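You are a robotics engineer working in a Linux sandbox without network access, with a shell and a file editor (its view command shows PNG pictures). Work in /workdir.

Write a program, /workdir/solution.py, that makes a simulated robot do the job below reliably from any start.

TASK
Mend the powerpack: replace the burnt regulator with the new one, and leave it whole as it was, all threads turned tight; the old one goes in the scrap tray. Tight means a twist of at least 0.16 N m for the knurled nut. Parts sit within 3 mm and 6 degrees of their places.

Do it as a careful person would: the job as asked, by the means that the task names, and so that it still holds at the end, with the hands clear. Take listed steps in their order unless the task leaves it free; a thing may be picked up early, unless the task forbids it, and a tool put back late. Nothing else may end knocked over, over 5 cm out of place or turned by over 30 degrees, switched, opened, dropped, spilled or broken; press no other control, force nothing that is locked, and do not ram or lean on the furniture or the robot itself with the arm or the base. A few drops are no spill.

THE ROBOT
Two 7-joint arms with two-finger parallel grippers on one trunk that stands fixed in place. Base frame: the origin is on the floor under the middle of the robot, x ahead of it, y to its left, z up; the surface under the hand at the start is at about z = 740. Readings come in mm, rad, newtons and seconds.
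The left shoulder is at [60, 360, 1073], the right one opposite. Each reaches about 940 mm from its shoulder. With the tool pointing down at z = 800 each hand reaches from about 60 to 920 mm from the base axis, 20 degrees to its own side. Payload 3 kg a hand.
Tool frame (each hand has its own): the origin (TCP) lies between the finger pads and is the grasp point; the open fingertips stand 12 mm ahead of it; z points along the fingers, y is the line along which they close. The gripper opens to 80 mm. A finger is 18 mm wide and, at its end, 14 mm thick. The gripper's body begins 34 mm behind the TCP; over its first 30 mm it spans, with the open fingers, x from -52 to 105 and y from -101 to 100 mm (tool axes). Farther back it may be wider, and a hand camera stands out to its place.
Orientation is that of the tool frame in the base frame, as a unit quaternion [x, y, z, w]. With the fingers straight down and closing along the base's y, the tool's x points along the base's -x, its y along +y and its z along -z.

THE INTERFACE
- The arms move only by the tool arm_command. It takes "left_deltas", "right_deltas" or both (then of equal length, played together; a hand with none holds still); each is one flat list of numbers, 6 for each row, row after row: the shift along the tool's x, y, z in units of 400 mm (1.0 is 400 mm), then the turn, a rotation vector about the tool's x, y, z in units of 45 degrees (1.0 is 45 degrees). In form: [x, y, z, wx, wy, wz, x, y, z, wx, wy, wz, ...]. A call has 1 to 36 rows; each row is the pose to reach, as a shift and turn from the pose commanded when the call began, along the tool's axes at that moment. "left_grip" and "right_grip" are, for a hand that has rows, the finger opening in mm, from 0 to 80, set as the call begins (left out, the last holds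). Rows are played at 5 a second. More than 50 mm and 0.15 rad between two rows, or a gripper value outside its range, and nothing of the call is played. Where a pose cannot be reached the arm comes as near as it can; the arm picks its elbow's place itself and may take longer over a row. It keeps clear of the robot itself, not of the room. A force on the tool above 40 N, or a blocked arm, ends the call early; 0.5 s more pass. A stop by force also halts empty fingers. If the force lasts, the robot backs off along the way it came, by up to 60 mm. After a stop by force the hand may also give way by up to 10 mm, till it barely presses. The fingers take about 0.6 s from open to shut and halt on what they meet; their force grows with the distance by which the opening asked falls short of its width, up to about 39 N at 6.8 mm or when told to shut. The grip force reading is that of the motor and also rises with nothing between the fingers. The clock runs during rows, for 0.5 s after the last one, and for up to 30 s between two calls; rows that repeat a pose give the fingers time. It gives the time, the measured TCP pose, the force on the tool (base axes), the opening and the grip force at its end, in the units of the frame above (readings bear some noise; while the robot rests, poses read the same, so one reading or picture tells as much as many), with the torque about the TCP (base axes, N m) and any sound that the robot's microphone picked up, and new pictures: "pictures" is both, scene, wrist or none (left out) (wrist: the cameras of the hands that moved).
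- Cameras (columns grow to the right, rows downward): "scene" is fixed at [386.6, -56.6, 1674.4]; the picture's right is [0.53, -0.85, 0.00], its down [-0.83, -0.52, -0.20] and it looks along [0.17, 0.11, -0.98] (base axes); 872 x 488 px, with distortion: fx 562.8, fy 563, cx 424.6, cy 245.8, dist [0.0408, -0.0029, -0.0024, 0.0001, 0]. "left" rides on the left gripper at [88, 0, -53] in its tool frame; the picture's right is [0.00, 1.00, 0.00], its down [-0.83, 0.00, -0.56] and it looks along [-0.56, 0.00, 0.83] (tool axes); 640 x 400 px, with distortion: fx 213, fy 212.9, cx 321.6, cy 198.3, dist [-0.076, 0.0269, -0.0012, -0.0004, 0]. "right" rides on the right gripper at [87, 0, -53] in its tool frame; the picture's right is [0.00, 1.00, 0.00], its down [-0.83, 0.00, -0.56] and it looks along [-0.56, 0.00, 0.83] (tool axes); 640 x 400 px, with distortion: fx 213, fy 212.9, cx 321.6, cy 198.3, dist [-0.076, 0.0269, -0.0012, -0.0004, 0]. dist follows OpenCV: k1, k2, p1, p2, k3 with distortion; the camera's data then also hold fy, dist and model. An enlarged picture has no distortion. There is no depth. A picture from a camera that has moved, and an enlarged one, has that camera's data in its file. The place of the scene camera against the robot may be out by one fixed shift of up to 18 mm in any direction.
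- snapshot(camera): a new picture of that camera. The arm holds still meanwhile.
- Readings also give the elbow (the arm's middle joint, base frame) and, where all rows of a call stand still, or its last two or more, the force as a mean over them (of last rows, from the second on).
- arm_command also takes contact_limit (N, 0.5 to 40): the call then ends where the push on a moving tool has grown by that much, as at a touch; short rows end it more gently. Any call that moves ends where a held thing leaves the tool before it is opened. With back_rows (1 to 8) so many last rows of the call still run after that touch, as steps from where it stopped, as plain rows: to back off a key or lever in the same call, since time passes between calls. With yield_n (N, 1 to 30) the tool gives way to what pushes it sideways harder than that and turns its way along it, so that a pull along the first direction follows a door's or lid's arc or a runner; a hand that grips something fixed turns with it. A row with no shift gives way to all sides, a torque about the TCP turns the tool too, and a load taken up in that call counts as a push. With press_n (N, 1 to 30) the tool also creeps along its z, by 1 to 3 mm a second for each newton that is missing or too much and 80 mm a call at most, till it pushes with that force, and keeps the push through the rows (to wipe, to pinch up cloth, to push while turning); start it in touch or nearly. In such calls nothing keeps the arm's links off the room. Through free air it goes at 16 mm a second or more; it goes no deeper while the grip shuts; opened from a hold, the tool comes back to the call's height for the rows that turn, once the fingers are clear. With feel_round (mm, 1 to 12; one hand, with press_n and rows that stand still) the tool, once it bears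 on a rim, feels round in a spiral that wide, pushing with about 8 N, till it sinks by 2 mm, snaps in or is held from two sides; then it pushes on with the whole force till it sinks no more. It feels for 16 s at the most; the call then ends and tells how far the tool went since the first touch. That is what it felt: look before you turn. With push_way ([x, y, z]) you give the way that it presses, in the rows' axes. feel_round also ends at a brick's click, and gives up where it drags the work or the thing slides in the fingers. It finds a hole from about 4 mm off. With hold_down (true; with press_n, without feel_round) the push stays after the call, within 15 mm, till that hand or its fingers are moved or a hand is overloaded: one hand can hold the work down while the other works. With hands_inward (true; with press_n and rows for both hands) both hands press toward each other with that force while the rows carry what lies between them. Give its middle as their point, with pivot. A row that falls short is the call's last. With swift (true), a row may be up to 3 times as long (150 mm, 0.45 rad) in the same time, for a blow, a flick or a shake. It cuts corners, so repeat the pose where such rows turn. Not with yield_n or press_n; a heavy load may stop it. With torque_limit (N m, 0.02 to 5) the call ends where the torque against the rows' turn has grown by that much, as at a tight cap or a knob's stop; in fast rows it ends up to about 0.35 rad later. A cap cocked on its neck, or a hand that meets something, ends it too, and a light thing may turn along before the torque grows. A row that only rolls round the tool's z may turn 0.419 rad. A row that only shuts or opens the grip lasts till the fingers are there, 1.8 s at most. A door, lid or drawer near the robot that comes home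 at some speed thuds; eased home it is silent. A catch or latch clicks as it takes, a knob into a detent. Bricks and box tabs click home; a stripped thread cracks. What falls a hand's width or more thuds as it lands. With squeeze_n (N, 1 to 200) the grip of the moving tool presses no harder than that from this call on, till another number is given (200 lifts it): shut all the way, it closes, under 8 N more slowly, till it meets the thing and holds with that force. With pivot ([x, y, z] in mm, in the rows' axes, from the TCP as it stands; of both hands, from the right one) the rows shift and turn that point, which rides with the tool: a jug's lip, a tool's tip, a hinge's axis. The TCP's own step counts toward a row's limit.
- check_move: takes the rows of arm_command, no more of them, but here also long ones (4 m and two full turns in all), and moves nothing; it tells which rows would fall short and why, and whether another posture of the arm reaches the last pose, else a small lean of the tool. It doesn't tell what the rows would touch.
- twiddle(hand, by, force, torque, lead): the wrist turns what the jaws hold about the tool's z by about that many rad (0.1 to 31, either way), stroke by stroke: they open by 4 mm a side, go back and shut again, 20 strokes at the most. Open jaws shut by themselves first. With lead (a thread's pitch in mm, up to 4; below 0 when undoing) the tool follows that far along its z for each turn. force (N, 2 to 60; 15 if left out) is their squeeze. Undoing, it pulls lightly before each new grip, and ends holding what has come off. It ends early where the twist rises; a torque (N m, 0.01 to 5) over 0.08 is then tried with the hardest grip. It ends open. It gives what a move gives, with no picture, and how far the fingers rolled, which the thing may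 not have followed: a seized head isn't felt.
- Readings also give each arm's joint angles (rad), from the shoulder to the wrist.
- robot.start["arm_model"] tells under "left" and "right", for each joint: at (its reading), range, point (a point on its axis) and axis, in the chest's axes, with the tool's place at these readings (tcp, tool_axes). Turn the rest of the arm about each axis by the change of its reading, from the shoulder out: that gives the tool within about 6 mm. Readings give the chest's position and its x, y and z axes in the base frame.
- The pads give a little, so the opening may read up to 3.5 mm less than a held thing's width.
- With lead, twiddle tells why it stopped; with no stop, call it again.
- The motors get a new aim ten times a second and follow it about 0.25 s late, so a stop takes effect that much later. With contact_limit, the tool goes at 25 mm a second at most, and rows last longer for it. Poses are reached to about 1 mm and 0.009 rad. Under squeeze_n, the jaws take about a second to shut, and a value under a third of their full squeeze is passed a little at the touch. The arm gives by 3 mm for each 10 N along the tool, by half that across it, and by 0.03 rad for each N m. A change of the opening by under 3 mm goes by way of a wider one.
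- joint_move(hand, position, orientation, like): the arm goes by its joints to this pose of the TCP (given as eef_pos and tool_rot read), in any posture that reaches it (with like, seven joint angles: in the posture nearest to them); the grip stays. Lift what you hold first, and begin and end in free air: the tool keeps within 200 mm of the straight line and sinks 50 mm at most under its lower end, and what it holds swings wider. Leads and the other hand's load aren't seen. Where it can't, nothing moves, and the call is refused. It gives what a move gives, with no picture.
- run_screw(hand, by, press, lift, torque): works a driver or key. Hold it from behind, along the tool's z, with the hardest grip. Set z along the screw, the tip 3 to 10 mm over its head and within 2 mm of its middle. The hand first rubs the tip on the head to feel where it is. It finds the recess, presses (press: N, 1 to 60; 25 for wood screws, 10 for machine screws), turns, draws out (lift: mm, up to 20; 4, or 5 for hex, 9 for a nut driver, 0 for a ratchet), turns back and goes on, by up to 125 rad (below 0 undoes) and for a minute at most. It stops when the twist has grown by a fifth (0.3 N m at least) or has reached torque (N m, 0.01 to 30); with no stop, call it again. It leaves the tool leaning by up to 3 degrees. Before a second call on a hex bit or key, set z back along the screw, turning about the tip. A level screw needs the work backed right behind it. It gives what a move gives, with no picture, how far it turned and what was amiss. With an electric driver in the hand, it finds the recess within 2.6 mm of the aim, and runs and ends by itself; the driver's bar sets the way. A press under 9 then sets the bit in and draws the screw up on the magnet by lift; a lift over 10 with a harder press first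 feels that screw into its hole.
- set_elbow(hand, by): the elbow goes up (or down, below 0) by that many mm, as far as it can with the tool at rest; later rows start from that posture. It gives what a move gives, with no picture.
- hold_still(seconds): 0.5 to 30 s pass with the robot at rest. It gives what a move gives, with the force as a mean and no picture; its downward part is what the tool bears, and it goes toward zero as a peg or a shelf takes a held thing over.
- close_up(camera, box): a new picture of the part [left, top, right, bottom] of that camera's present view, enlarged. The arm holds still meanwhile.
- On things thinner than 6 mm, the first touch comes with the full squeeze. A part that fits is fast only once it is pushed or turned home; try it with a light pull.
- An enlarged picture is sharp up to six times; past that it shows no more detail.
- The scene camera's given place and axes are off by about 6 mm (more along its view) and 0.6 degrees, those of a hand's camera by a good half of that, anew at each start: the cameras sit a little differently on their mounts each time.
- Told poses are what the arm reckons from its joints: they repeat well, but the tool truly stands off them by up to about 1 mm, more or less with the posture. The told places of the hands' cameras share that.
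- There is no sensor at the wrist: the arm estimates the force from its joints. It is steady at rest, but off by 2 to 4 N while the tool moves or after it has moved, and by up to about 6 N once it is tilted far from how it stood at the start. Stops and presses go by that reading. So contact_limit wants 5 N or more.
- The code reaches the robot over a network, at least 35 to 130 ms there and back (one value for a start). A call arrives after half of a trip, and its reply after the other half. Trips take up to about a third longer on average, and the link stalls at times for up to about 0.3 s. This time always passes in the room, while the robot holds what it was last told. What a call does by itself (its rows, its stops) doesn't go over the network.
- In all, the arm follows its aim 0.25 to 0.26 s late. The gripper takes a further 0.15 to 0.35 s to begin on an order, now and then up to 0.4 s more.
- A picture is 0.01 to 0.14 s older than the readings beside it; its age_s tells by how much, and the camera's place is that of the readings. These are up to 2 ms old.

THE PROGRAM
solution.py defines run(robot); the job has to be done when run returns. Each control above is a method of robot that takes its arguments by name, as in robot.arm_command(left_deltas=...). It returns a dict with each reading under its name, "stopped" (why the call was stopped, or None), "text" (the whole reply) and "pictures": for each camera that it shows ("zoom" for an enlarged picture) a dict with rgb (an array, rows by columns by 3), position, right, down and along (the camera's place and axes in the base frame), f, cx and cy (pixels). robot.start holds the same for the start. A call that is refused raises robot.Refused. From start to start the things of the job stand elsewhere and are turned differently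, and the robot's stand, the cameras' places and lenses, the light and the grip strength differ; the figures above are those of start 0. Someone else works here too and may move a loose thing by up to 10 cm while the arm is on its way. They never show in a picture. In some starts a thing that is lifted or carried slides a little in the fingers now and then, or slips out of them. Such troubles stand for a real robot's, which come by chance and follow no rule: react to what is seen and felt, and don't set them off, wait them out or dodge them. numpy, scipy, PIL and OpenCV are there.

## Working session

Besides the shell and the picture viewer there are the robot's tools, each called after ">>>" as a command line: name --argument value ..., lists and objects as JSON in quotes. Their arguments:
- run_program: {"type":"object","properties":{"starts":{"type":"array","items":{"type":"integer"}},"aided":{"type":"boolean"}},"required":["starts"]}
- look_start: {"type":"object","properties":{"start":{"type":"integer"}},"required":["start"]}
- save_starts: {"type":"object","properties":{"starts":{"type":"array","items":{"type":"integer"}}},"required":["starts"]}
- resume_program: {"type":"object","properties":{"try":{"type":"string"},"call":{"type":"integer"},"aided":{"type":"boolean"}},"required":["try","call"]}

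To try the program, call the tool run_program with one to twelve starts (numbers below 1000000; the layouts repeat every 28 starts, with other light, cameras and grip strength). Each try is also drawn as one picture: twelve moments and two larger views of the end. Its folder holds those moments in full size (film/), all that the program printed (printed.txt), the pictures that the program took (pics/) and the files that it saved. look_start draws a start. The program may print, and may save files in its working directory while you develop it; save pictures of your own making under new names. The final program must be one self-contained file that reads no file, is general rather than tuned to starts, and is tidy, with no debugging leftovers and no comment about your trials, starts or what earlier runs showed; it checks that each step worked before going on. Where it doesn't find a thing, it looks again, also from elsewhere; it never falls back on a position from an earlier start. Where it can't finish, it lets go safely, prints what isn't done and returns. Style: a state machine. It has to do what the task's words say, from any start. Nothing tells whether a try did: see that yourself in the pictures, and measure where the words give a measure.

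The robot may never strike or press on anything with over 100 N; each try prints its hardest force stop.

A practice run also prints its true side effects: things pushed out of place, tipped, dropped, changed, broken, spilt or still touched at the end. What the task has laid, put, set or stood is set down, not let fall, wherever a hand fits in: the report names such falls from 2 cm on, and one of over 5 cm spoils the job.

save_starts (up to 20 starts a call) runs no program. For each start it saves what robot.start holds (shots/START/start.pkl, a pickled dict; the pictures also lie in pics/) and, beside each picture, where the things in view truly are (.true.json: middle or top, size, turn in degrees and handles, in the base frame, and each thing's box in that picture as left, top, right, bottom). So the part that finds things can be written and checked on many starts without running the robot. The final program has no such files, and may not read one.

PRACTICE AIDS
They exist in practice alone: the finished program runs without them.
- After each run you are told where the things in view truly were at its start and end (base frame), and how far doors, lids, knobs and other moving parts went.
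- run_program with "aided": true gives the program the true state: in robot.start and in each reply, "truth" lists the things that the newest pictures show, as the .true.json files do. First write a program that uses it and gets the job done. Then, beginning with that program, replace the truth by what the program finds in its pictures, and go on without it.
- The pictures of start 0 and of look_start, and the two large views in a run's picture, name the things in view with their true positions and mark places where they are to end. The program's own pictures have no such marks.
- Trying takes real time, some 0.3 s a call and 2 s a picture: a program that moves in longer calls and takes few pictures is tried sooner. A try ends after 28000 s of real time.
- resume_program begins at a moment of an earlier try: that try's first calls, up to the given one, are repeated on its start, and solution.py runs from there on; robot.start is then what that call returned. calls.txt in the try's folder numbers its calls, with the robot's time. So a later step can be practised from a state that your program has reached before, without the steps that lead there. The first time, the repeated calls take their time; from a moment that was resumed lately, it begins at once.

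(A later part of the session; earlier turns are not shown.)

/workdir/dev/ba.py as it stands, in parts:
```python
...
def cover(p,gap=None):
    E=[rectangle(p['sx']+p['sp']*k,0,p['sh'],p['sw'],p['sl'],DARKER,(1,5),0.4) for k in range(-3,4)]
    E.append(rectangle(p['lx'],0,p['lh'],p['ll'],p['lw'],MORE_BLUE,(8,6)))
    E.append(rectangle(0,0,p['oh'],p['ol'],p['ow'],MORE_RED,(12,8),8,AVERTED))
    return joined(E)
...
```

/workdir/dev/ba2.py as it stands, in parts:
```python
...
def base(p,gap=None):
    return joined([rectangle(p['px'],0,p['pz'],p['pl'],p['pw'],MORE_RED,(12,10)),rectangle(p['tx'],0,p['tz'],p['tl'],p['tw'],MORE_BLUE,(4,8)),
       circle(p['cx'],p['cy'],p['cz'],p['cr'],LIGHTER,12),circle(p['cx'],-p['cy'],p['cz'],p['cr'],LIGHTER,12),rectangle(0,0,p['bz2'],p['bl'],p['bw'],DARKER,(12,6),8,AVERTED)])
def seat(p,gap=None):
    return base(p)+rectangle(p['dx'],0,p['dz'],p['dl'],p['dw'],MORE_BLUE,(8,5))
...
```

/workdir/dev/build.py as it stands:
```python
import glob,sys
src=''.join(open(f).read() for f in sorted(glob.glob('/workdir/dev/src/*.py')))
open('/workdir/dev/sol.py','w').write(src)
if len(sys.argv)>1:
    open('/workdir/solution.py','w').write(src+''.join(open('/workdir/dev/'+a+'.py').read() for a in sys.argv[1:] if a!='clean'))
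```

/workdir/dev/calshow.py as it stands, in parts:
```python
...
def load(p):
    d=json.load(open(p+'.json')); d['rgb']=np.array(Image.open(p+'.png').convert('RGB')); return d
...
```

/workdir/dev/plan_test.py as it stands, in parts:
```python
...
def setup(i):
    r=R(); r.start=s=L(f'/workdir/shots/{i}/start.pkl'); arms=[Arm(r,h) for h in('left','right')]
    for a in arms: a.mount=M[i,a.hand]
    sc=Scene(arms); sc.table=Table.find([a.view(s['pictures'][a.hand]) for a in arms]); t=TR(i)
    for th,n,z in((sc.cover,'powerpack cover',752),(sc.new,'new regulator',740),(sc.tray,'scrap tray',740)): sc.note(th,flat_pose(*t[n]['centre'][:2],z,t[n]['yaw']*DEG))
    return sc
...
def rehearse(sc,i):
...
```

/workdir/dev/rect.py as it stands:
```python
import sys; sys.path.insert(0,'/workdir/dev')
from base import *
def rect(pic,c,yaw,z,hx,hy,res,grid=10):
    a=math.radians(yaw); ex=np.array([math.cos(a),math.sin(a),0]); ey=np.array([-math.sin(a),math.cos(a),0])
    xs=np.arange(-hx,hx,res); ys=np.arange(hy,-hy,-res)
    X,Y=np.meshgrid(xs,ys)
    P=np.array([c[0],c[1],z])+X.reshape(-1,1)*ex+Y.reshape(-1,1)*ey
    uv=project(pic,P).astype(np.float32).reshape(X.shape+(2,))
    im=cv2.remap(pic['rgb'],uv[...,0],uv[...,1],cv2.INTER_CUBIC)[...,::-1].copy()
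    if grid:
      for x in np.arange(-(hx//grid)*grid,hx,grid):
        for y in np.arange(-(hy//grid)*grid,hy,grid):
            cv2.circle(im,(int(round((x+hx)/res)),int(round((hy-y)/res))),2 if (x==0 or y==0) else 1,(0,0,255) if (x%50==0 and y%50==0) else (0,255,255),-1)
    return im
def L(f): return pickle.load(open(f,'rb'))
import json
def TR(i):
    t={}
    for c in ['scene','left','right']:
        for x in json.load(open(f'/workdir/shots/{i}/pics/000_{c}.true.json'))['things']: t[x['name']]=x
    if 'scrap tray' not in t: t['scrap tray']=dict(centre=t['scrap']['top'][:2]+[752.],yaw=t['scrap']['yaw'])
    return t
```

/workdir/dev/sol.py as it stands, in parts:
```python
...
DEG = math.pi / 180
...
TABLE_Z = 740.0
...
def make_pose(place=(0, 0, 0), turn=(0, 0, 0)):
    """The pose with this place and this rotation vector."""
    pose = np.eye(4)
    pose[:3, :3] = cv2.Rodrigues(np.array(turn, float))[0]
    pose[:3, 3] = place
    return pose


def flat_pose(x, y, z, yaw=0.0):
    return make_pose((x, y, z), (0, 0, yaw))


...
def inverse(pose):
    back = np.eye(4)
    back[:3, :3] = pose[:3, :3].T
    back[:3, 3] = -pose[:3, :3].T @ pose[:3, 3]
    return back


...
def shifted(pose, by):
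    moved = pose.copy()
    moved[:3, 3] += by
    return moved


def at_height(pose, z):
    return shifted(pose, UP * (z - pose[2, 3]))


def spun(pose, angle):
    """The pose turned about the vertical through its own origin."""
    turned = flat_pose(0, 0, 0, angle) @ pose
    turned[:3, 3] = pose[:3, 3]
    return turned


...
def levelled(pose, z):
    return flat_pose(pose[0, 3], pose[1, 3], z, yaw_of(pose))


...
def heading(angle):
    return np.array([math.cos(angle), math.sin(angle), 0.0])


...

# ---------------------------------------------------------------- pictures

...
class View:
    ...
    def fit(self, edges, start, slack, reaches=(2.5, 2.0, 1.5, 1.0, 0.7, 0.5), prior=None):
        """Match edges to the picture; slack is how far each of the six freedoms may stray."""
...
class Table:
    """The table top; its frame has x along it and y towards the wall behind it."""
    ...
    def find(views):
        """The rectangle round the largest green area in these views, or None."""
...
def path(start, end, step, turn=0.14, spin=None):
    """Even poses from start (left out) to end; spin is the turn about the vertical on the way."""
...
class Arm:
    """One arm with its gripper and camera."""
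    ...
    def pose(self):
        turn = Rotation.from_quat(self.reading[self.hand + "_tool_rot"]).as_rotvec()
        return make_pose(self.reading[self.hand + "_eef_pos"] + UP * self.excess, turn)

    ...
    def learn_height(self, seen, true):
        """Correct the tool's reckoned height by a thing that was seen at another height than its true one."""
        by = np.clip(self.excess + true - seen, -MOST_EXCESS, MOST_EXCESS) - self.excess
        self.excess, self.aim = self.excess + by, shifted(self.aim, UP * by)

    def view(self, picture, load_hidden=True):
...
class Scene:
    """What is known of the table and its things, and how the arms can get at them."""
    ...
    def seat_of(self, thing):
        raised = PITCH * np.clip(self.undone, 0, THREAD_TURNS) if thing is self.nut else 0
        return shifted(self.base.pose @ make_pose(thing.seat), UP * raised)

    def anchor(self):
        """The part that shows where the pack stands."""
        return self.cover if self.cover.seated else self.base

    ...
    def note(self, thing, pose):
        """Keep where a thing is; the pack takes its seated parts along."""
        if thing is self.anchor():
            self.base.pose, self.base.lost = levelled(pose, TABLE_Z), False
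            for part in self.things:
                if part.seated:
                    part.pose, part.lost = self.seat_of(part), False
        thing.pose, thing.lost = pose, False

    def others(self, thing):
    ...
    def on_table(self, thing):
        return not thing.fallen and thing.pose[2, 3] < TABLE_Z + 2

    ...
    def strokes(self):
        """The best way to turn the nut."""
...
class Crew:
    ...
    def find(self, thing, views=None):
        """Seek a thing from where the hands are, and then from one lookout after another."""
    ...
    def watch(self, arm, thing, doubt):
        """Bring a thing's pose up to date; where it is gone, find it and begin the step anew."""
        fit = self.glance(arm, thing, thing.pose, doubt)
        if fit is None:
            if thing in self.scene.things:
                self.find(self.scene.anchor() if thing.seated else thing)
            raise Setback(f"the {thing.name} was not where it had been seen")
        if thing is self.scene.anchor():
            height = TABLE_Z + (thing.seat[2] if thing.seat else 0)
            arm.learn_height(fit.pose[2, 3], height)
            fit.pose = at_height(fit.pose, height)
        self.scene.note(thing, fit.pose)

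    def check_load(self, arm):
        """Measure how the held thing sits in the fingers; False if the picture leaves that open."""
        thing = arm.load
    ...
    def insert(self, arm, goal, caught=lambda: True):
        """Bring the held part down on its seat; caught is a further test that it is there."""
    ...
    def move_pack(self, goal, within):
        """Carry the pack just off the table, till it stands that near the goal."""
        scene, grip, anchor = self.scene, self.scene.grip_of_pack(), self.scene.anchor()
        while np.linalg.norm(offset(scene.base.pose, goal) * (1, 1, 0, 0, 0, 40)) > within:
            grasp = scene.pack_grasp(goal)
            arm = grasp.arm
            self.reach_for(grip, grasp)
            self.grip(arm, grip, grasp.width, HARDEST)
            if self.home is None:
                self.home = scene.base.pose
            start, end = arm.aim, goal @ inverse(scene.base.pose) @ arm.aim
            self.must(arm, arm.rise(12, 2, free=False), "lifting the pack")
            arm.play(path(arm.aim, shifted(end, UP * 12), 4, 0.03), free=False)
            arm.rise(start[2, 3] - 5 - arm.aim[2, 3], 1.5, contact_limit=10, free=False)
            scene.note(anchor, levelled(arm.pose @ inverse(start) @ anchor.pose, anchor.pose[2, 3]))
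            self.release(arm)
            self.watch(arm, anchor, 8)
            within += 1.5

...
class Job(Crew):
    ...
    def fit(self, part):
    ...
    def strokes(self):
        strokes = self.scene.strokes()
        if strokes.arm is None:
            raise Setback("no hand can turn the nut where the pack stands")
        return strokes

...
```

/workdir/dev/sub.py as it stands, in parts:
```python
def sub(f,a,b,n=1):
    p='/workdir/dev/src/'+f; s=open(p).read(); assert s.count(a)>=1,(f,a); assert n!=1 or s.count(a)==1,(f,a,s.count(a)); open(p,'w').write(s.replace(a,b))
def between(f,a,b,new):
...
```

```bash
cd /workdir && cat dev/src/35_find.py; sed -n '/^class View/,$p' dev/src/30_view.py
```

```text
# ---------------------------------------------------------------- finding things

# How far a fit may stray, freedom by freedom.
STANDING = (5, 5, 0.3, 0.003, 0.003, 0.1)   # for a thing that stands on something level
LARGE = (5, 5, 1, 0.003, 0.003, 0.1)        # for such a thing whose size tells its distance
ASKEW = (5, 5, 5, 0.08, 0.08, 0.1)          # for one that need not stand level
TUMBLED = (8, 8, 8, 0.2, 0.2, 0.2)          # and for one that may lie any way up


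class Table:
    """The table top; its frame has x along it and y towards the wall behind it."""

    def __init__(self, pose, half):
        self.pose, self.half = pose, np.array(half, float)

    @staticmethod
    def find(views):
        """The rectangle round the largest green area in these views, or None."""
        cell = 4
        grid = level_grid(np.arange(-200, 1400, cell), np.arange(-1100, 1100, cell)) + UP * TABLE_Z
        green = np.max([view.likeness(GREEN, grid) for view in views], 0) > 0.5
        green = cv2.morphologyEx(green.astype(np.uint8), cv2.MORPH_OPEN, np.ones((5, 5)))
        count, labels, sizes, _ = cv2.connectedComponentsWithStats(green)
        if count < 2 or sizes[1:, cv2.CC_STAT_AREA].max() * cell ** 2 < 1e5:
            return None
        top = grid[labels == 1 + np.argmax(sizes[1:, cv2.CC_STAT_AREA])][:, :2]
        middle, (length, width), angle = cv2.minAreaRect(top.astype(np.float32))
        if length < width:
            length, width, angle = width, length, angle + 90
        pose = flat_pose(*middle, TABLE_Z, angle * DEG)
        if pose[:2, 1] @ middle < 0:
            pose = spun(pose, math.pi)
        table = Table(pose, (length / 2, width / 2))
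        for view in views:
            table.refine(view)
        return table

    def refine(self, view):
        """Match the edge along the wall, where this view shows it from near enough."""
        a, b = self.half
        edge = line((20 - a, b, 0), (a - 20, b, 0), (0, 1, 0), GREENER, 120)
        fit = view.fit(edge, self.pose, (0.01, 4, 0.01, 1e-5, 1e-5, 0.005), reaches=(10, 6, 4, 3))
        if fit.matched >= 25:
            self.pose = fit.pose

    def local(self, points):
        return carry(inverse(self.pose), points)

    def to_wall(self, points):
        return self.half[1] + 2 - self.local(points)[..., 1]

    def off_wall(self, pose, points, keep):
        """The pose, moved off the wall till these points, which go with it, keep that far from it."""
        return shifted(pose, self.pose[:3, 1] * min(self.to_wall(points).min() - keep, 0))

    def to_rim(self, points):
        return np.min(self.half - np.abs(self.local(points)[..., :2]), -1)

    def grid(self, cell, margin=0.0):
        xs, ys = (np.arange(-half - margin, half + margin, cell) for half in self.half)
        return carry(self.pose, level_grid(xs, ys))


def sightings(view, thing, table, foot, others):
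    """Scores and rough poses where the view's colours suggest the thing, with its foot that high."""
    cell = 3
    grid = table.grid(cell, 30)
    layers = [view.likeness(patch.colour, grid + UP * (foot + patch.centre[2]), 0.25)
              for patch in thing.patches]
    yaws = [0] if thing.round else np.arange(0, 180 if thing.twofold else 360, 7.5) * DEG
    scores = np.ones((len(yaws),) + grid.shape[:2], np.float32)
    for score, yaw in zip(scores, yaws):
        for patch, layer in zip(thing.patches, layers):
            share = cv2.filter2D(layer, -1, patch.kernel(yaw, cell))
            score *= 1 - share if patch.border else share
    best, found = scores.max(0) * (table.to_rim(grid) > 0), []
    if thing.seat and not thing.seated:
        # A loose part lies inside nothing, and off the table only where something bears it.
        best *= room(grid[..., None, :] + UP * foot + thing.middle, others) > INSIDE
        best *= not foot or room(grid[..., None, :], others) < 20
    for _ in range(3):
        cell_at = np.unravel_index(np.argmax(best), best.shape)
        if best[cell_at] < 0.15:
            break
        yaw = yaw_of(table.pose) + yaws[np.argmax(scores[(slice(None), *cell_at)])]
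        found.append((float(best[cell_at]), flat_pose(*grid[cell_at][:2], TABLE_Z + foot, yaw)))
        best[np.linalg.norm(grid - grid[cell_at], axis=2) < thing.size[1] / 2 + 15] = 0
    return found


def match(view, thing, guess, doubt):
    """The fit of a thing whose outline lies within doubt (mm) of where the guess puts it."""
    slack = ASKEW if thing.fallen else LARGE if thing.size[0] > 150 else STANDING
    turns = [0] if thing.round else spaced(doubt, 1.6) / (thing.size[0] / 2)
    shifts = box_points(spaced(doubt, 1.6), spaced(doubt, 1.6), [0]) @ guess[:3, :3].T
    starts = [shifted(pose, shift) for turn in turns for pose in [spun(guess, turn)] for shift in shifts]
    fit = view.best_fit(thing.edges, guess, starts, (*slack[:5], 1e-4) if thing.round else slack)
    if thing.twofold and thing.seat and not thing.seated:
        # Only its two holes, one wide and one narrow, tell which way round it lies.
        reverse = view.fit(thing.edges, fit.pose @ HALF_TURN, slack)
        if reverse.matched >= fit.matched + 7:
            return reverse
    return fit


def recognise(view, thing, guess):
    """The best fit of a fallen part that shows where the guess puts its middle, whichever way up."""
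    if thing.round:
        tips = [(tip, 0) for tip in range(0, 181, 30)]
    else:
        tips = [(90, 0), (0, 90), (0, -90), *((over + x, y) for over in (0, 180)
                                              for x, y in ((0, 0), (20, 0), (0, 20), (0, -20)))]
    edges, middle = thing.solid.moved(make_pose(-thing.middle)), carry(guess, thing.middle)
    sight = (view.pose[:3, 3] - middle) / (view.pose[2, 3] - middle[2])

    def fit_from(start):
        return view.fit(edges, view.fit(edges, start, TUMBLED, (3.5, 3, 2.5, 2, 1.5)).pose, TUMBLED)

    fits = []
    for tip in tips:
        turns = [Rotation.from_euler("xyz", (*tip, yaw), degrees=True)
                 for yaw in range(0, 360, 20 if thing.round else 8)]
        taller = np.ptp(turns[0].apply(edges.at)[:, 2]) - np.ptp((edges.at @ guess[:3, :3].T)[:, 2])
        places = middle + sight * taller / 2 + box_points(spaced(10, 2.5), spaced(10, 2.5), [0])
        starts = []
        for turn in turns:
            poses = poses_at(places, [make_pose(turn=turn.as_rotvec())])
            scores = view.contrast(edges, poses, 1.7)
            starts.append((scores.max(), poses[np.argmax(scores)]))
        fits += [fit_from(start) for _, start in sorted(starts, key=lambda start: -start[0])[:5]]
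    # The guess stands unless another way up fits clearly better.
    own, other = fit_from(guess @ make_pose(thing.middle)), max(fits, key=lambda fit: fit.merit)
    best = own if own.convincing and own.merit > other.merit - 3 else other
    return replace(best, pose=best.pose @ make_pose(-thing.middle))
class View:
    """One picture with its camera's pose, and a mask of what the hand leaves in sight."""

    def __init__(self, picture, pose, tool=None):
        self.lens = Lens(picture)
        self.pose, self.tool = pose, tool
        self.rgb = cv2.GaussianBlur(picture["rgb"].astype(np.float32), (0, 0), 0.7)
        self.open = np.zeros(self.rgb.shape[:2], np.uint8)
        self.open[2:-2, 2:-2] = 1

    def pixels(self, points):
        return self.lens.pixels(carry(inverse(self.pose), points))

    def in_sight(self, pixels):
        column, row = np.moveaxis(np.clip(pixels, 0, self.lens.size - 1).round().astype(int), -1, 0)
        return self.open[row, column] > 0

    def hide(self, points):
        """Mask the outline of a convex body."""
        outline = cv2.convexHull(self.pixels(points).round().astype(np.int32))
        cv2.fillConvexPoly(self.open, outline, 0)

    @cached_property
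    def colours(self):
        """Each pixel's colour against the table's, which cancels the light and the camera's cast."""
        red, green, blue = np.moveaxis(np.log(self.rgb + 8), -1, 0)
        colours = np.dstack([red - green, blue - green, green])
        greenish = (red + blue - 2 * green < -0.27) & (red - green < -0.05) & (blue - green < 0.05)
        return colours - np.median(colours[greenish] if greenish.any() else colours.reshape(-1, 3), 0)

    def likeness(self, colour, points, unseen=0.0):
        """How far each point shows the colour, from 0 to 1."""
        pixels = self.pixels(points)
        shows = lookup(cv2.inRange(self.colours, *colour), pixels) / np.float32(255)
        return np.where(self.in_sight(pixels), shows, np.float32(unseen))

    def find_edges(self, edges, pose, reach):
        """Seek each edge within reach (mm) of where the pose puts it.

        Gives the edges that should show, the picture's normal to each, its
        pixels per mm, the pixel where it was found, and its strength there.
        """
        edges = edges.moved(pose)
        at, along, out = edges.at, edges.along, edges.out
        pixel = self.pixels(at)
        tangent = self.pixels(at + 0.2 * along) - pixel
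        tangent /= np.linalg.norm(tangent, axis=1, keepdims=True) + 1e-9
        normal = tangent[:, ::-1] * (1, -1)
        scale = np.sum((self.pixels(at + 0.2 * out) - pixel) * normal, 1) / 0.2
        normal *= np.sign(scale)[:, None]
        shown = np.flatnonzero(self.in_sight(pixel) & (np.abs(scale) > 0.05)
                               & edges.shown_to(self.pose[:3, 3]))
        pixel, tangent, normal = pixel[shown], tangent[shown], normal[shown]
        scale = np.abs(scale[shown])
        if not len(shown):
            return shown, normal, scale, pixel, np.zeros(0)
        limit = np.maximum(reach * scale, 1.5)
        count = int(2 * limit.max()) + 4
        steps = np.arange(-count, count + 1) * 0.5
        probe = pixel[:, None] + steps[None, :, None] * normal[:, None]
        colours = sum(lookup(self.rgb, probe + side * tangent[:, None]) for side in (-1.2, 0, 1.2)) / 3
        profile = np.einsum("nsc,nc->ns", colours, edges.tint[shown])
        drop = (profile[:, :-4] - profile[:, 4:]) / (colours.mean((1, 2))[:, None] + 30)
        drop, steps = np.where(edges.signed[shown, None], drop, np.abs(drop)), steps[2:-2]
        middle = drop[:, 1:-1]
        peak = (middle >= drop[:, :-2]) & (middle > drop[:, 2:]) & (np.abs(steps[1:-1]) <= limit[:, None])
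        nearness = 1 - 0.5 * (steps[1:-1] / limit[:, None]) ** 2
        best = np.argmax(np.where(peak, middle * nearness, -1), 1) + 1
        rows = np.arange(len(shown))
        before, top, after = (drop[rows, best + k] for k in (-1, 0, 1))
        fraction = np.clip(0.5 * (before - after) / np.minimum(before - 2 * top + after, -1e-6), -1, 1)
        found = pixel + (steps[best] + 0.5 * fraction)[:, None] * normal
        return shown, normal, scale, found, peak[rows, best - 1] * top

    def fit(self, edges, start, slack, reaches=(2.5, 2.0, 1.5, 1.0, 0.7, 0.5), prior=None):
        """Match edges to the picture; slack is how far each of the six freedoms may stray."""
        pose, prior = start, start if prior is None else prior
        nudges = np.array([0.05] * 3 + [0.001] * 3)
        nudged = [make_pose(step[:3], step[3:]) for step in np.diag(nudges)]
        for reach in reaches:
            shown, normal, scale, found, strength = self.find_edges(edges, pose, reach)
            good = strength > 0.025
            if good.sum() < 8:
                return Fit(pose, 0, len(shown))
            at, normal, scale, found = edges.at[shown[good]], normal[good], scale[good], found[good]
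            here = self.pixels(carry(pose, at))
            miss = np.sum((found - here) * normal, 1)
            slope = np.column_stack([np.sum((self.pixels(carry(pose @ nudge, at)) - here) * normal, 1)
                                     for nudge in nudged]) / nudges
            noise = np.maximum(0.3 * reach * scale, 0.5)
            pull = 1 / np.square(slack)
            step = np.zeros(6)
            for _ in range(4):
                weight = 1 / noise ** 2 / (1 + ((miss - slope @ step) / noise) ** 2) ** 2
                step = np.linalg.solve(slope.T @ (slope * weight[:, None]) + np.diag(pull),
                                       slope.T @ (miss * weight) + pull * offset(pose, prior))
            pose = pose @ make_pose(step[:3], step[3:])
        matched = np.abs(miss - slope @ step) < np.maximum(0.3 * scale, 0.7)
        plain = np.minimum(strength[good][matched] / 0.08, 1).sum()
        return Fit(pose, int(matched.sum()), len(shown), plain - 0.4 * len(shown))

    def contrast(self, edges, poses, step):
        """For each pose, how well the picture's contrasts agree with the edges."""
        seen_from = inverse(self.pose) @ np.asarray(poses)
        shown = edges.shown_to(inverse(seen_from[len(poses) // 2])[:3, 3])
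        colours, sight = [], True
        for side in (-step, step):
            points = (edges.at + side * edges.out)[shown]
            pixels = self.lens.pixels(points @ seen_from[:, :3, :3].transpose(0, 2, 1)
                                      + seen_from[:, None, :3, 3])
            colours.append(lookup(self.rgb, pixels))
            sight = sight & self.in_sight(pixels)
        inner, outer = colours
        drop = np.einsum("pnc,nc->pn", inner - outer, edges.tint[shown]) / ((inner + outer).mean(2) / 2 + 30)
        return np.sum(np.clip(np.where(edges.signed[shown], drop, np.abs(drop)), -0.15, 0.25) * sight, 1)

    def best_fit(self, edges, expected, starts, slack, step=1.0):
        """The best match among fits from the expected pose and the most promising of many others."""
        order = np.argsort(-self.contrast(edges, starts, step))[:4]
        fits = [self.fit(edges, start, slack, prior=expected) for start in [expected, *(starts[k] for k in order)]]
        most = max(fit.matched for fit in fits)
        return next(fit for fit in fits if fit.matched >= 0.97 * most)
```

```bash
cd /workdir && cat > /tmp/chk.py <<'E'
import pickle,sys
sys.path.insert(0,'/workdir/dev')
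import numpy as np
from sol import *
class R:
    start=pickle.load(open('/workdir/shots/5/start.pkl','rb'))
arms=[Arm(R,h) for h in('left','right')]
sc=Scene(arms)
sc.table=Table.find([a.view(R.start['pictures'][a.hand]) for a in arms])
for dz in(-2.3,0,0.5,1,1.5,2,2.3):
    sc.note(sc.cover,flat_pose(730.5,-58,752+dz,-150*DEG))
    s=sc.strokes(); print(dz,s.arm and s.arm.hand,round(s.cost,1))
E
python3 /tmp/chk.py
python3 - <<'E'
import sys
sys.path.insert(0,'/workdir/dev')
from sub import *
sub('50_plan.py','''        """Keep where a thing is; the pack takes its seated parts along."""
        if thing is self.anchor():
            self.base.pose, self.base.lost = levelled(pose, TABLE_Z), False
            for part in self.things:
                if part.seated:
                    part.pose, part.lost = self.seat_of(part), False
        thing.pose, thing.lost = pose, False
''','''        """Keep where a thing is; the pack stands level on the table and takes its seated parts along."""
        thing.pose, thing.lost = pose, False
        if thing is self.anchor():
            self.base.pose, self.base.lost = levelled(pose, TABLE_Z), False
            for part in self.things:
                if part.seated:
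                    part.pose, part.lost = self.seat_of(part), False
''')
sub('60_crew.py','''        if thing is self.scene.anchor():
            height = TABLE_Z + (thing.seat[2] if thing.seat else 0)
            arm.learn_height(fit.pose[2, 3], height)
            fit.pose = at_height(fit.pose, height)
        self.scene.note(thing, fit.pose)
''','''        self.scene.note(thing, fit.pose)
        if thing is self.scene.anchor():
            arm.learn_height(fit.pose[2, 3], thing.pose[2, 3])
''')
sub('50_plan.py','thing.pose[2, 3] < TABLE_Z + 2','thing.pose[2, 3] < TABLE_Z + 3')
E
python3 dev/build.py; python3 /tmp/chk.py; cat dev/src/25_things.py | sed -n 1,200p
```

```text
-2.3 right 8.9
0 right 8.9
0.5 right 8.9
1 right 9.5
1.5 right 10.8
2 right 112.0
2.3 right 112.8
-2.3 right 8.9
0 right 8.9
0.5 right 8.9
1 right 8.9
1.5 right 8.9
2 right 8.9
2.3 right 8.9


# ---------------------------------------------------------------- the things

# Colours, as lowest and highest logs of red/green, blue/green and green, less the table's.
GREEN = (-0.12, -0.12, -1.2), (0.11, 0.12, 0.7)
BEIGE = (0.24, -0.25, -0.5), (0.46, 0.0, 0.7)
WHITE = (0.12, 0.0, -0.2), (0.42, 0.35, 0.9)
BLUE = (-0.7, 0.3, -1.2), (0.12, 1.0, 0.4)
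RED = (0.8, -0.3, -2.0), (2.2, 0.4, 0.2)
BLACK = (0.12, -0.1, -2.5), (0.38, 0.3, -0.4)
GREY = (0.1, 0.0, -1.4), (0.36, 0.25, 1.2)
BROWN = (0.33, -0.15, -1.6), (0.7, 0.12, -0.2)
YELLOW = (0.35, -1.0, -0.9), (0.75, -0.4, 0.5)

PITCH = 1.0         # of the nut's thread, in mm a turn
THREAD_TURNS = 6    # from where the nut takes the thread to where it bears on the cover
HEIGHT_WORTH = 2.5  # heights are known better than places, so a gap over a thing counts for more
INSIDE = -7.0       # the room of a point that surely lies inside a thing


@dataclass
class Patch:
    """A level rectangle of one colour or, with a border, a band round it of any other."""
    colour: tuple
    centre: tuple
    size: tuple
    border: float = 0.0

    def kernel(self, yaw, cell):
        reach = int((math.hypot(*self.centre[:2]) + math.hypot(*self.size) / 2 + self.border) / cell) + 1
        steps = np.arange(-reach, reach + 1) * cell
        local = carry(flat_pose(0, 0, 0, -yaw), level_grid(steps, steps))[..., :2] - self.centre[:2]
        beyond = np.max(np.abs(local) - np.divide(self.size, 2), -1)
        cells = (beyond > 0) & (beyond <= self.border) if self.border else beyond <= 0
        return (cells / cells.sum()).astype(np.float32)


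@dataclass(eq=False)
class Thing:
    """What a thing looks like, in a frame at the middle of its foot, and where it is."""
    name: str
    size: tuple
    edges: Edges
    patches: list
    solid: Edges = None        # its edges from all sides, for a part that may topple
    blocks: list = None        # (x, y, length, width, top) of the room that it takes up
    handle: tuple = None       # (x, z) of the grasp point, and length and width there
    seat: tuple = None         # its place in the frame of the base
    entry: float = 0.0         # how far over its seat it meets what guides it
    twofold: bool = False      # its outline is the same after half a turn
    round: bool = False
    pose: np.ndarray = None
    seated: bool = False
    lost: bool = True          # it has to be sought
    fallen: bool = False       # it may lie askew, or on top of something

    def __post_init__(self):
        self.blocks = self.blocks or [(0, 0, *self.size)]

    @property
    def middle(self):
        return UP * self.size[2] / 2

    def corners(self, margin=0.0):
        length, width, height = self.size
        a, b = length / 2 + margin, width / 2 + margin
        return box_points((-a, a), (-b, b), (0, height))

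    def underside(self):
        length, width, _ = self.size
        return box_points(spaced(length / 2, 12), spaced(width / 2, 12), [0])

    def core(self):
        """Points well inside the thing."""
        return box_points(*(spaced(extent / 2 - 5, 7) for extent in self.size)) + self.middle

    def as_it_lies(self):
        """A toppled part as a thing of its own that stands about level, and where its top points in that."""
        quarter = math.pi / 2
        hinge = math.atan2(-self.pose[2, 0], self.pose[2, 1])
        hinge = hinge if self.round else round(hinge / quarter) * quarter
        tip = math.atan2(*(self.pose @ flat_pose(0, 0, 0, hinge))[2, 1:3])
        if abs(tip - round(tip / quarter) * quarter) < 12 * DEG:
            tip = round(tip / quarter) * quarter
        own = make_pose(turn=(tip, 0, 0)) @ flat_pose(0, 0, 0, -hinge)
        points = carry(own, self.solid.at)
        length, width, height = np.ptp(points, axis=0)
        own = shifted(own, -points.min(0) - (length / 2, width / 2, 0))
        handle = 0, self.handle[1] + (height - self.size[2]) / 2, length, width
        return Thing(self.name, (length, width, height), self.solid.moved(own), [], handle=handle,
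                     entry=self.entry, round=self.round and abs(tip) == math.pi,
                     pose=self.pose @ inverse(own), fallen=True), own[:3, 2]


def room(points, things):
    """How far the nearest of the points keeps off these things; points lie along the last but one axis."""
    least = np.full(points.shape[:-2], np.inf)
    for thing in things:
        x, y, z = np.moveaxis(carry(inverse(thing.pose), points)[..., None], -2, 0)
        at_x, at_y, length, width, top = np.transpose(thing.blocks)
        beside = np.maximum(np.abs(x - at_x) - length / 2, np.abs(y - at_y) - width / 2)
        gaps = np.maximum(beside, HEIGHT_WORTH * (z - top))
        least = np.minimum(least, gaps.min((-1, -2)))
    return least


def make_base():
    edges = (rectangle(35.5, 0, 17.7, 79, 70.1, MORE_RED, (12, 10))
             + rectangle(-47.9, 0, 56.3, 16.1, 40, MORE_BLUE, (4, 8))
             + circle(5, 22, 41.85, 4.8, LIGHTER, 12) + circle(5, -22, 41.85, 4.8, LIGHTER, 12)
             + rectangle(0, 0, 11.6, 163.6, 87.6, DARKER, (12, 6), 8, AVERTED))
    patches = [Patch(WHITE, (-48, 0, 56), (14, 36)),
               *(Patch(YELLOW, (-48, 27 * side, 55), (18, 10)) for side in (-1, 1)),
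               *(Patch(GREEN, (68, 35 * side, 12), (0, 0), 9) for side in (-1, 1))]
    blocks = [(0, 0, 164, 88, 18), (-48, 0, 48, 72, 57), (5, 0, 13, 57, 42), (-14, 0, 10, 10, 72),
              (46, 0, 42, 6, 45)]
    return Thing("powerpack base", (164, 88, 72), edges, patches, blocks=blocks, handle=(-44, 54, 48, 70))


def make_cover():
    edges = (joined(rectangle(47.35 + 6 * k, 0, 65.7, 2.4, 29.8, DARKER, (1, 5), 0.4) for k in range(-3, 4))
             + rectangle(-56.05, 0, 52.7, 38.1, 30.1, MORE_BLUE, (8, 6))
             + rectangle(0, 0, 52.6, 163.55, 87.55, MORE_RED, (12, 8), 8, AVERTED))
    patches = [Patch(BEIGE, (20, 0, 53), (116, 80)), Patch(WHITE, (-56, 0, 53), (34, 26)),
               Patch(BEIGE, (-56, 30, 53), (44, 22)), Patch(BEIGE, (-56, -30, 53), (44, 22)),
               Patch(BEIGE, (0, 0, 53), (168, 92), 12)]
    blocks = [(0, 0, 164, 88, 52.7), (47, 0, 50, 40, 66)]
    return Thing("cover", (164, 88, 66), edges, patches, blocks=blocks, handle=(47, 66.8, 50, 40),
                 seat=(0, 0, 12), entry=11)


def make_nut():
    edges = (circle(0, 0, 15, 11.17, DARKER, 36, AVERTED).either_way() + circle(0, 0, 15, 2.9, DARKER, 12)
             + circle(0, 0, 4.2, 11.3, DARKER, 36, FACING))
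    collar = circle(0, 0, 0, 7.4, DARKER, 20, FACING)
    solid = (drum_outline(11.3, 4.1, 15, LESS_GREEN) + circle(0, 0, 15, 2.9, DARKER, 12).on_face(UP)
             + circle(0, 0, 0, 3.6, DARKER, 12).on_face(-UP) + collar.either_way().on_face(-UP)
             + crease(collar.at, (collar.out - UP) * 0.7, -UP, LESS_GREEN))
    patches = [Patch(BLACK, (0, 0, 10), (18, 18)), Patch(GREY, (0, 0, 10), (36, 36), 9)]
    return Thing("knurled nut", (23, 23, 15), edges, patches, solid, handle=(0, 14.4, 23, 23),
                 seat=(-13.85, 0, 64.7), entry=7.3, round=True)


def pin_holes(z, tint):
    """The two holes, one wide and one narrow, by which a part goes on the pins of the base."""
    return circle(18, 0, z, 3.55, tint, 12) + circle(-18, 0, z, 2.38, tint, 10)


def make_sink():
    rows = (-18, -12, -6.2, 6.2, 12, 18)
    fins = joined(rectangle(0, y, 22, 51.8, 1.9, LIGHTER, (6, 1), 0.5) for y in rows)
    holes = pin_holes(5.1, DARKER).between_walls((0, 1, 0))
    seams = joined(line((-22, 19 * side, 5), (22, 19 * side, 5), UP, DARKER, 10).on_face((0, side, 0))
                   for side in (-1, 1)).either_way()
    end = (line((26, -16, 0), (26, 16, 0), -UP, DARKER, 8).on_face((1, 0, 0), 0.15)
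           + line((26, -3.5, 5), (26, 3.5, 5), (1, 0, 0), DARKER, 5).between_walls((0, 1, 0)))
    edges = fins + seams + (holes + end + end.moved(HALF_TURN)).either_way()
    plate = rectangle(0, 0, 0, 52, 38, LIGHTER, (9, 7), 2, FACING) + pin_holes(0, DARKER)
    comb = joined(rectangle(13.5, y, 26, 17, 1.9, LIGHTER, (4, 0), 0.5) for y in rows).on_face(UP, 0.7)
    comb = comb.moved(make_pose(turn=(0, -math.pi / 2, 0)))
    solid = (fins.on_face(UP, 0.45) + holes.on_face(UP, 0.75) + seams + plate.on_face(-UP)
             + comb + comb.moved(HALF_TURN) + box_outline((52, 38, 22), LIGHTER).either_way())
    patches = [Patch(GREY, (0, 0, 13), (50, 36)), Patch(GREY, (0, 0, 13), (60, 46), 12)]
    return Thing("heat sink", (52, 38, 22), edges, patches, solid, handle=(0, 20, 52, 38),
                 seat=(45.7, 0, 37), entry=8, twofold=True)


def make_regulator(name, colour, label_tint, hole_tint, outline_tint):
    top = rectangle(0, 0, 16, 25.1, 26.1, label_tint, (8, 8), 2) + pin_holes(16, hole_tint)
    edges = top + rectangle(0, 0, 16, 52, 34, outline_tint, (8, 5), 3, AVERTED)
    solid = top.on_face(UP) + pin_holes(0, hole_tint).on_face(-UP) + box_outline((52, 34, 16), outline_tint)
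    patches = [Patch(colour, (-19, 0, 16), (12, 30)), Patch(colour, (19, 0, 16), (12, 30)),
               Patch(colour, (0, 0, 12), (58, 40), 12)]
    return Thing(name, (52, 34, 16), edges, patches, solid, handle=(0, 18, 52, 34),
                 seat=(45.7, 0, 21), entry=24, twofold=True)


def make_tray():
    edges = (rectangle(0, 0, 24, 130, 100, REDDER, (12, 10), 10, AVERTED)
             + rectangle(0, 0, 1, 126, 97, REDDER, (12, 10), 10, FACING))
    patches = [Patch(RED, (0, 0, 24), (128, 98)), Patch(RED, (0, 0, 1), (124, 94)),
               Patch(RED, (0, 0, 13), (134, 104), 15)]
    blocks = [(x, 0, 4, 100, 25) for x in (-63, 63)] + [(0, y, 130, 4, 25) for y in (-48, 48)]
    blocks.append((0, 0, 130, 100, 4))
    return Thing("scrap tray", (130, 100, 25), edges, patches, blocks=blocks, twofold=True)
```

```bash
cd /workdir && cat >> /tmp/chk.py <<'E'
for a in range(0,360,45):
    sc.note(sc.cover,flat_pose(730.5,-58,752,-150*DEG))
    sc.cover.pose=flat_pose(730.5,-58,754.3,-150*DEG)@make_pose(turn=heading(a*DEG)*0.5*DEG)
    s=sc.strokes(); print('tilt dir',a,s.arm and s.arm.hand,round(s.cost,1))
print(sc.seat_of(sc.nut)[2,3]+sc.nut.handle[1]-12, 752+52.7)
E
python3 /tmp/chk.py | tail -9; cat dev/plan_all.py | head -60
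```

```text
tilt dir 0 None inf
tilt dir 45 None inf
tilt dir 90 None inf
tilt dir 135 None inf
tilt dir 180 None inf
tilt dir 225 right 128.7
tilt dir 270 right 120.6
tilt dir 315 right 128.7
807.1 804.7
import sys; sys.path.insert(0,'/workdir/dev')
from rect import *
import json
ims=[];out={}
for i in range(28):
    s=L(f'shots/{i}/start.pkl'); pic=s['pictures']['scene']; t=TR(i)
    c=np.array(t['powerpack base']['centre'][:2]); res=2.
    im=rect(pic,c,0,740,600,600,res,0)
    hsv=cv2.cvtColor(cv2.GaussianBlur(im,(0,0),1),cv2.COLOR_BGR2HSV)
    m=((hsv[...,0]>45)&(hsv[...,0]<95)&(hsv[...,1]>45)&(hsv[...,2]>20)).astype(np.uint8)
    m=cv2.morphologyEx(m,cv2.MORPH_OPEN,np.ones((3,3)))
    n,lab,st,_=cv2.connectedComponentsWithStats(m); k=1+np.argmax(st[1:,4])
    ys,xs=np.nonzero(lab==k); P=np.c_[c[0]-600+xs*res,c[1]+600-ys*res]
    R=cv2.minAreaRect(P.astype(np.float32))
    img=np.full((400,320,3),255,np.uint8)
    f=lambda p:(np.c_[160-np.array(p)[...,1].ravel()/4.5,330-np.array(p)[...,0].ravel()/4.5]*16).astype(np.int32)
    cv2.polylines(img,[f(cv2.boxPoints(R))],True,(0,160,0),1,cv2.LINE_AA,4)
    for nme,sz,col in(('powerpack base',(164,88),(0,100,150)),('new regulator',(52,34),(255,0,0)),('scrap tray',(130,100),(0,0,255))):
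        q=t[nme]; a=math.radians(q['yaw']); Rm=np.array([[math.cos(a),-math.sin(a)],[math.sin(a),math.cos(a)]])
        pts=np.array([[1,1],[1,-1],[-1,-1],[-1,1]])*sz/2@Rm.T+q['centre'][:2]
        cv2.polylines(img,[f(pts)],True,col,1,cv2.LINE_AA,4); cv2.line(img,tuple(f(q['centre'][:2])[0]),tuple(f(Rm[:,0]*sz[0]/2+q['centre'][:2])[0]),col,1,cv2.LINE_AA,4)
    for y,h in((360,'left'),(-360,'right')):
        cv2.circle(img,tuple(f([60,y])[0]),4*16,(0,0,0),-1,cv2.LINE_AA,4); cv2.circle(img,tuple(f([60,y])[0]),int(780/4.5*16),(200,200,200),1,cv2.LINE_AA,4)
        cv2.drawMarker(img,tuple(f(s[h+'_eef_pos'][:2])[0]//16),(200,0,200),cv2.MARKER_CROSS,8)
    cv2.putText(img,str(i),(4,100),0,0.7,(0,0,0),2); ims.append(img[80:380])
    print(i,s['left_eef_pos'],s['right_eef_pos'],s['chest position'])
cv2.imwrite('view/m.png',np.vstack([np.hstack(ims[k:k+7]) for k in range(0,28,7)]))
```

```bash
cd /workdir && python3 - <<'E'
import sys
sys.path.insert(0,'/workdir/dev')
from sub import *
sub('60_crew.py','scene.note(anchor, levelled(arm.pose @ inverse(start) @ anchor.pose, anchor.pose[2, 3]))','scene.note(anchor, arm.pose @ inverse(start) @ anchor.pose)')
E
python3 dev/build.py; cat dev/plan_test.py; cat dev/chain.py | head -80; grep -n "def at_height" -A4 dev/sol.py; grep -c "at_height" dev/sol.py
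```

```text
import sys; sys.path.insert(0,'/workdir/dev')
from rect import L,TR
from sol import *
import time
M=L('/workdir/dev/mounts.pkl')
class R: pass
def setup(i):
    r=R(); r.start=s=L(f'/workdir/shots/{i}/start.pkl'); arms=[Arm(r,h) for h in('left','right')]
    for a in arms: a.mount=M[i,a.hand]
    sc=Scene(arms); sc.table=Table.find([a.view(s['pictures'][a.hand]) for a in arms]); t=TR(i)
    for th,n,z in((sc.cover,'powerpack cover',752),(sc.new,'new regulator',740),(sc.tray,'scrap tray',740)): sc.note(th,flat_pose(*t[n]['centre'][:2],z,t[n]['yaw']*DEG))
    return sc
def use(sc,arm):
    for a in sc.arms: a.parked=a is not arm
def desc(sc,p,th):
    h=p.grasp.hold; a=p.grasp.arm; w=lambda T:sc.table.to_wall(a.hull(T@h,p.grasp.opening)).min()
    return '%s%s%d%s%s%s:%.0f%s%s'%('~' if p.relay else '',a.hand[0],round(yaw_of(h)/DEG),'s%d'%round(p.grasp.skew/DEG) if p.grasp.skew else '','p%d'%round(p.grasp.lean/DEG) if p.grasp.lean else '','t%d'%round(tilt_of(p.goal)/DEG) if tilt_of(p.goal)>.01 else '',p.cost,
      '[w%.0f]'%min(w(th.pose),w(p.goal)) if min(w(th.pose),w(p.goal))<15 else '', '[b%.0f]'%min(a.bend(T@h)/DEG for T in(th.pose,p.goal)) if min(a.bend(T@h)/DEG for T in(th.pose,p.goal))<6 else '[r%.0f]'%max(a.posture(T@h)[0] for T in(th.pose,p.goal)) if max(a.posture(T@h)[0] for T in(th.pose,p.goal))>690 else '')
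def draw(sc,i,extra):
    img=np.full((300,320,3),255,np.uint8); c=sc.table.pose[:2,3]
    f=lambda p:(np.c_[160-(np.array(p)[...,1].ravel()-c[1])/2.4,150-(np.array(p)[...,0].ravel()-c[0])/2.4]*16).astype(np.int32)
    box=lambda T,l,w:carry(T,np.array([[1,1,0],[1,-1,0],[-1,-1,0],[-1,1,0]])*[l/2,w/2,0])
    cv2.polylines(img,[f(box(sc.table.pose,*sc.table.half*2))],True,(0,160,0),1,cv2.LINE_AA,4)
    for th,T,col in extra:
        cv2.polylines(img,[f(box(T,*th.size[:2]))],True,col,1,cv2.LINE_AA,4); cv2.line(img,tuple(f(T[:3,3])[0]),tuple(f(carry(T,(th.size[0]/2,0,0)))[0]),col,1,cv2.LINE_AA,4)
    cv2.putText(img,str(i),(4,20),0,0.7,(0,0,0),2); return img
def rehearse(sc,i):
    o=str(i); t0=time.time(); ex=[(sc.tray,sc.tray.pose,(0,0,255)),(sc.new,sc.new.pose,(255,0,0))]
    home=sc.base.pose; sh=sc.roomier_place(home)
    if sh is not None:
        ex.append((sc.base,home,(200,200,200))); h0=sc.handiness()
        g=sh@make_pose(sc.nut.seat); gr=sc.pack_grasp(sh); p=Plan(gr,g,gr.cost)
        o+=' shift %.0f %.0f(%s)'%(apart(sh,home),wrap(yaw_of(sh)-yaw_of(home))/DEG,desc(sc,p,sc.nut) if p.grasp else 'NONE'); sc.note(sc.cover,sh@make_pose(sc.cover.seat)); o+=' %.0f>%.0f'%(h0,sc.handiness())
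    else: o+=' h%.0f'%sc.handiness()
    ex.append((sc.base,sc.base.pose,(0,0,0)))
    st=sc.strokes(); a=st.arm; use(sc,a); o+=' nut %s %.0f'%(a.hand[0],(st.last-st.first)/DEG); na=a
    sq=lambda g:is_upright(g)
    for th,spots,suits,seat,col in((sc.nut,sc.nut_spots,lambda g:g.arm is na and is_upright(g),False,(0,0,0)),(sc.cover,sc.table_spots,sq,False,(0,120,180)),(sc.sink,sc.table_spots,sq,False,(130,130,130)),(sc.old,sc.tray_spots,lambda g:True,False,(0,40,100)),
        (sc.new,sc.seat_spots,sq,True,(255,0,0)),(sc.sink,sc.seat_spots,sq,True,0),(sc.cover,sc.seat_spots,sq,True,0),(sc.nut,sc.seat_spots,lambda g:g.arm is na and is_upright(g),True,0)):
        o+=' | '+th.name.split()[0][:4]
        for _ in range(3):
            try: p=sc.plan(th,spots(th),suits)
            except Setback as e: o+=' FAIL'; return o,ex
            o+=' '+desc(sc,p,th); use(sc,p.grasp.arm); th.seated=seat and not p.relay; th.pose=levelled(p.goal,p.goal[2,3])
            if not th.seated: ex.append((th,th.pose,col))
            if not p.relay: break
    return o+' %.0fs'%(time.time()-t0),ex
if __name__=='__main__':
    ims=[]
    for i in ([int(a) for a in sys.argv[1:]] or range(28)):
        sc=setup(i); o,ex=rehearse(sc,i); print(o,flush=True); ims.append(draw(sc,i,ex))
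    while len(ims)%7: ims.append(ims[0]*0)
    cv2.imwrite('/workdir/view/m.png',np.vstack([np.hstack(ims[k:k+7]) for k in range(0,len(ims),7)]))
import sys; sys.path.insert(0,'/workdir/dev')
from stuck import *
import collections
def rest(th,pose):
    """snap to the nearest face and put it on the table"""
    R=pose[:3,:3]; 
    if th.round:
        a=R[2,2]; d=np.array([0,0,np.sign(a)]) if abs(a)>0.6 else np.r_[R[2,:2],0]/np.linalg.norm(R[2,:2])
    else:
        k=np.argmax(np.abs(R[2])/np.array(th.size)); d=np.eye(3)[k]*np.sign(R[2,k])
    v=R@d; ax=np.cross(v,UP); s=np.linalg.norm(ax)
    T=make_pose(turn=ax/s*math.atan2(s,v[2])) if s>1e-9 else np.eye(4)
    mid=carry(pose,th.middle); P=T@make_pose(turn=turn_of(pose)); P[:3,3]=mid-P[:3,:3]@th.middle
    return shifted(P,UP*(TABLE_Z-carry(P,th.corners() if not th.round else th.solid.at)[:,2].min()))
def clear(sc,th,log):
    cv=sc.cover
    if sc.takes(th): return False
    if cv.seated or room(carry(th.pose,th.corners()),[cv])<90:
        log.append('cover')
        p=sc.plan(cv,sc.table_spots(cv,[replace(th,size=(190,190,60))]),is_upright); cv.seated=False; cv.pose=levelled(p.goal,TABLE_Z)
    if not sc.takes(th):
        log.append('pack'); g=sc.place_off(th); sc.pack_grasp(g); sc.note(sc.base,g)
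    return True
def chain(sc,th,log):
    for _ in range(6):
        th.fallen=True; a,tool=sc.vantage(th)
        loc=carry(inverse(tool),carry(th.pose,th.middle))
        if np.hypot(*loc[:2])>70: log.append('far%d,%d'%(loc[0],loc[1]))
        if tilt_of(th.pose)<TOPPLED:
            sc.settle(th)
            if clear(sc,th,log):
                p=sc.plan(th,sc.table_spots(th),lambda g:True); th.pose=levelled(p.goal,TABLE_Z)
            na=sc.strokes().arm
            p=sc.plan(th,sc.seat_spots(th),(lambda g:g.arm is na and not g.lean) if th.round else is_upright)
            log.append('relay' if p.relay else 'direct'); return True
        lying,top=th.as_it_lies(); sc.settle(lying); clear(sc,lying,log)
        p=sc.tipping(lying,top); log.append('tip%d'%round(tilt_of(p.goal)/DEG))
        th.pose=rest(th,p.goal@inverse(lying.pose)@th.pose)
    raise Setback('does not come upright')
def cases(i,N):
    rng=np.random.default_rng(i); sc=staged(i)
    for th in (sc.new,sc.sink,sc.nut):
        p0=th.pose; seat=sc.seat_of(th); n=0
        if th is sc.sink: sc.new.seated=True; sc.new.pose=sc.seat_of(sc.new)
        if th is sc.nut:
            for t in(sc.sink,sc.cover): t.seated=True; t.pose=sc.seat_of(t)
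        while n<N:
            u=rng.choice([0,0,1,rng.random()]); at=p0[:2,3]*(1-u)+seat[:2,3]*u+rng.normal(size=2)*55
            face=[(0,0,0),(0,0,0),(math.pi/2,0,0),(math.pi/2,0,0),(0,math.pi/2,0),(math.pi,0,0),(math.pi,0,0)][rng.integers(7)]
            P=rest(th,flat_pose(*at,TABLE_Z,rng.random()*6.3)@make_pose(turn=face)); pts=carry(P,th.corners()); pts[:,2]=TABLE_Z
            if room(pts,sc.others(th))<0.5 or sc.table.to_rim(pts).min()<0 or room(carry(P,th.core()),sc.others(th))<0: continue
            n+=1; keep=[(t,t.pose,t.seated,t.fallen) for t in sc.things]; th.pose=P
            yield sc,th,n
            for t,p,s,f in keep: t.pose,t.seated,t.fallen=p,s,f
def one(a):
    i,N=a; out=[]
    for sc,th,n in cases(i,N):
        P=th.pose; log=[]; t0=time.time(); pts=carry(P,th.corners()); pts[:,2]=TABLE_Z
        r=dict(i=i,n=n,th=th.name,pose=P,tilt=round(tilt_of(P)/DEG),wall=round(sc.table.to_wall(pts).min()),near=min((round(float(room(pts,[o]))),o.name) for o in sc.others(th)),log=log,err=None)
        try: chain(sc,th,log)
        except Setback as e: r['err']=str(e)
        r['t']=time.time()-t0; out.append(r)
    return out
if __name__=='__main__':
    R=sum(Pool(2).map(one,[(i,int(sys.argv[1])) for i in range(28)],1),[]); pickle.dump(R,open('/tmp/chain.pkl','wb'))
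    for n in('new regulator','heat sink','knurled nut'):
        q=[r for r in R if r['th']==n]; print(n,len(q),'failed',sum(bool(r['err']) for r in q),'tmax %.0f'%max(r['t'] for r in q))
        for r in q:
            if r['err']: print('  ',r['i'],r['n'],'tilt',r['tilt'],'wall',r['wall'],r['near'],r['log'],r['err'])
68:def at_height(pose, z):
69-    return shifted(pose, UP * (z - pose[2, 3]))
70-
71-
72-def spun(pose, angle):
2
```

```bash
cd /workdir && cat > dev/plan_noise.py <<'E'
import sys; sys.path.insert(0,'/workdir/dev')
from plan_test import *
from multiprocessing import Pool
def one(a):
    i,k=a; rng=np.random.default_rng(1000*k+i); sc=setup(i)
    sc.table.pose=spun(shifted(sc.table.pose,np.r_[rng.normal(size=2)*2.5,0]),rng.normal()*0.4*DEG)
    for th,s in((sc.cover,2.5),(sc.new,2.5),(sc.tray,2.5)):
        sc.note(th,th.pose@make_pose(rng.normal(size=3)*(s,s,1.5 if th is sc.cover else .5),rng.normal(size=3)*(.3*DEG,.3*DEG,.7*DEG)))
    try: o,_=rehearse(sc,i)
    except Exception as e: o='%d EXC %r'%(i,e)
    return o
if __name__=='__main__':
    import re
    for o in Pool(2).imap(one,[(i,k) for k in range(int(sys.argv[1])) for i in range(28)]):
        big=[int(x) for x in re.findall(r':(\d+)',o) if int(x)>70]
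        if 'FAIL' in o or 'EXC' in o or big: print(o,flush=True)
    print('done')
E
time OMP_NUM_THREADS=1 timeout 560 python3 dev/plan_noise.py 3
```

```text
done
real	1m22.706s
user	2m21.804s
sys	0m2.886s
```

```bash
cd /workdir && python3 dev/build.py clean && awk 'length>118' solution.py | wc -l && python3 -m pyflakes solution.py 2>&1 | head; cp solution.py dev/cand_049.py; rm -rf dev/src_049; cp -r dev/src dev/src_049; python3 - <<'E'
import random
random.seed(49)
print([28*random.randrange(100,35000)+k for k in (24,25,26,27,0,1,2,3,4,5,6)])
E
```

```text
0
python3.13: No module named pyflakes
[125548, 634673, 761122, 205603, 596400, 940997, 93942, 85011, 509128, 286025, 837402]
```

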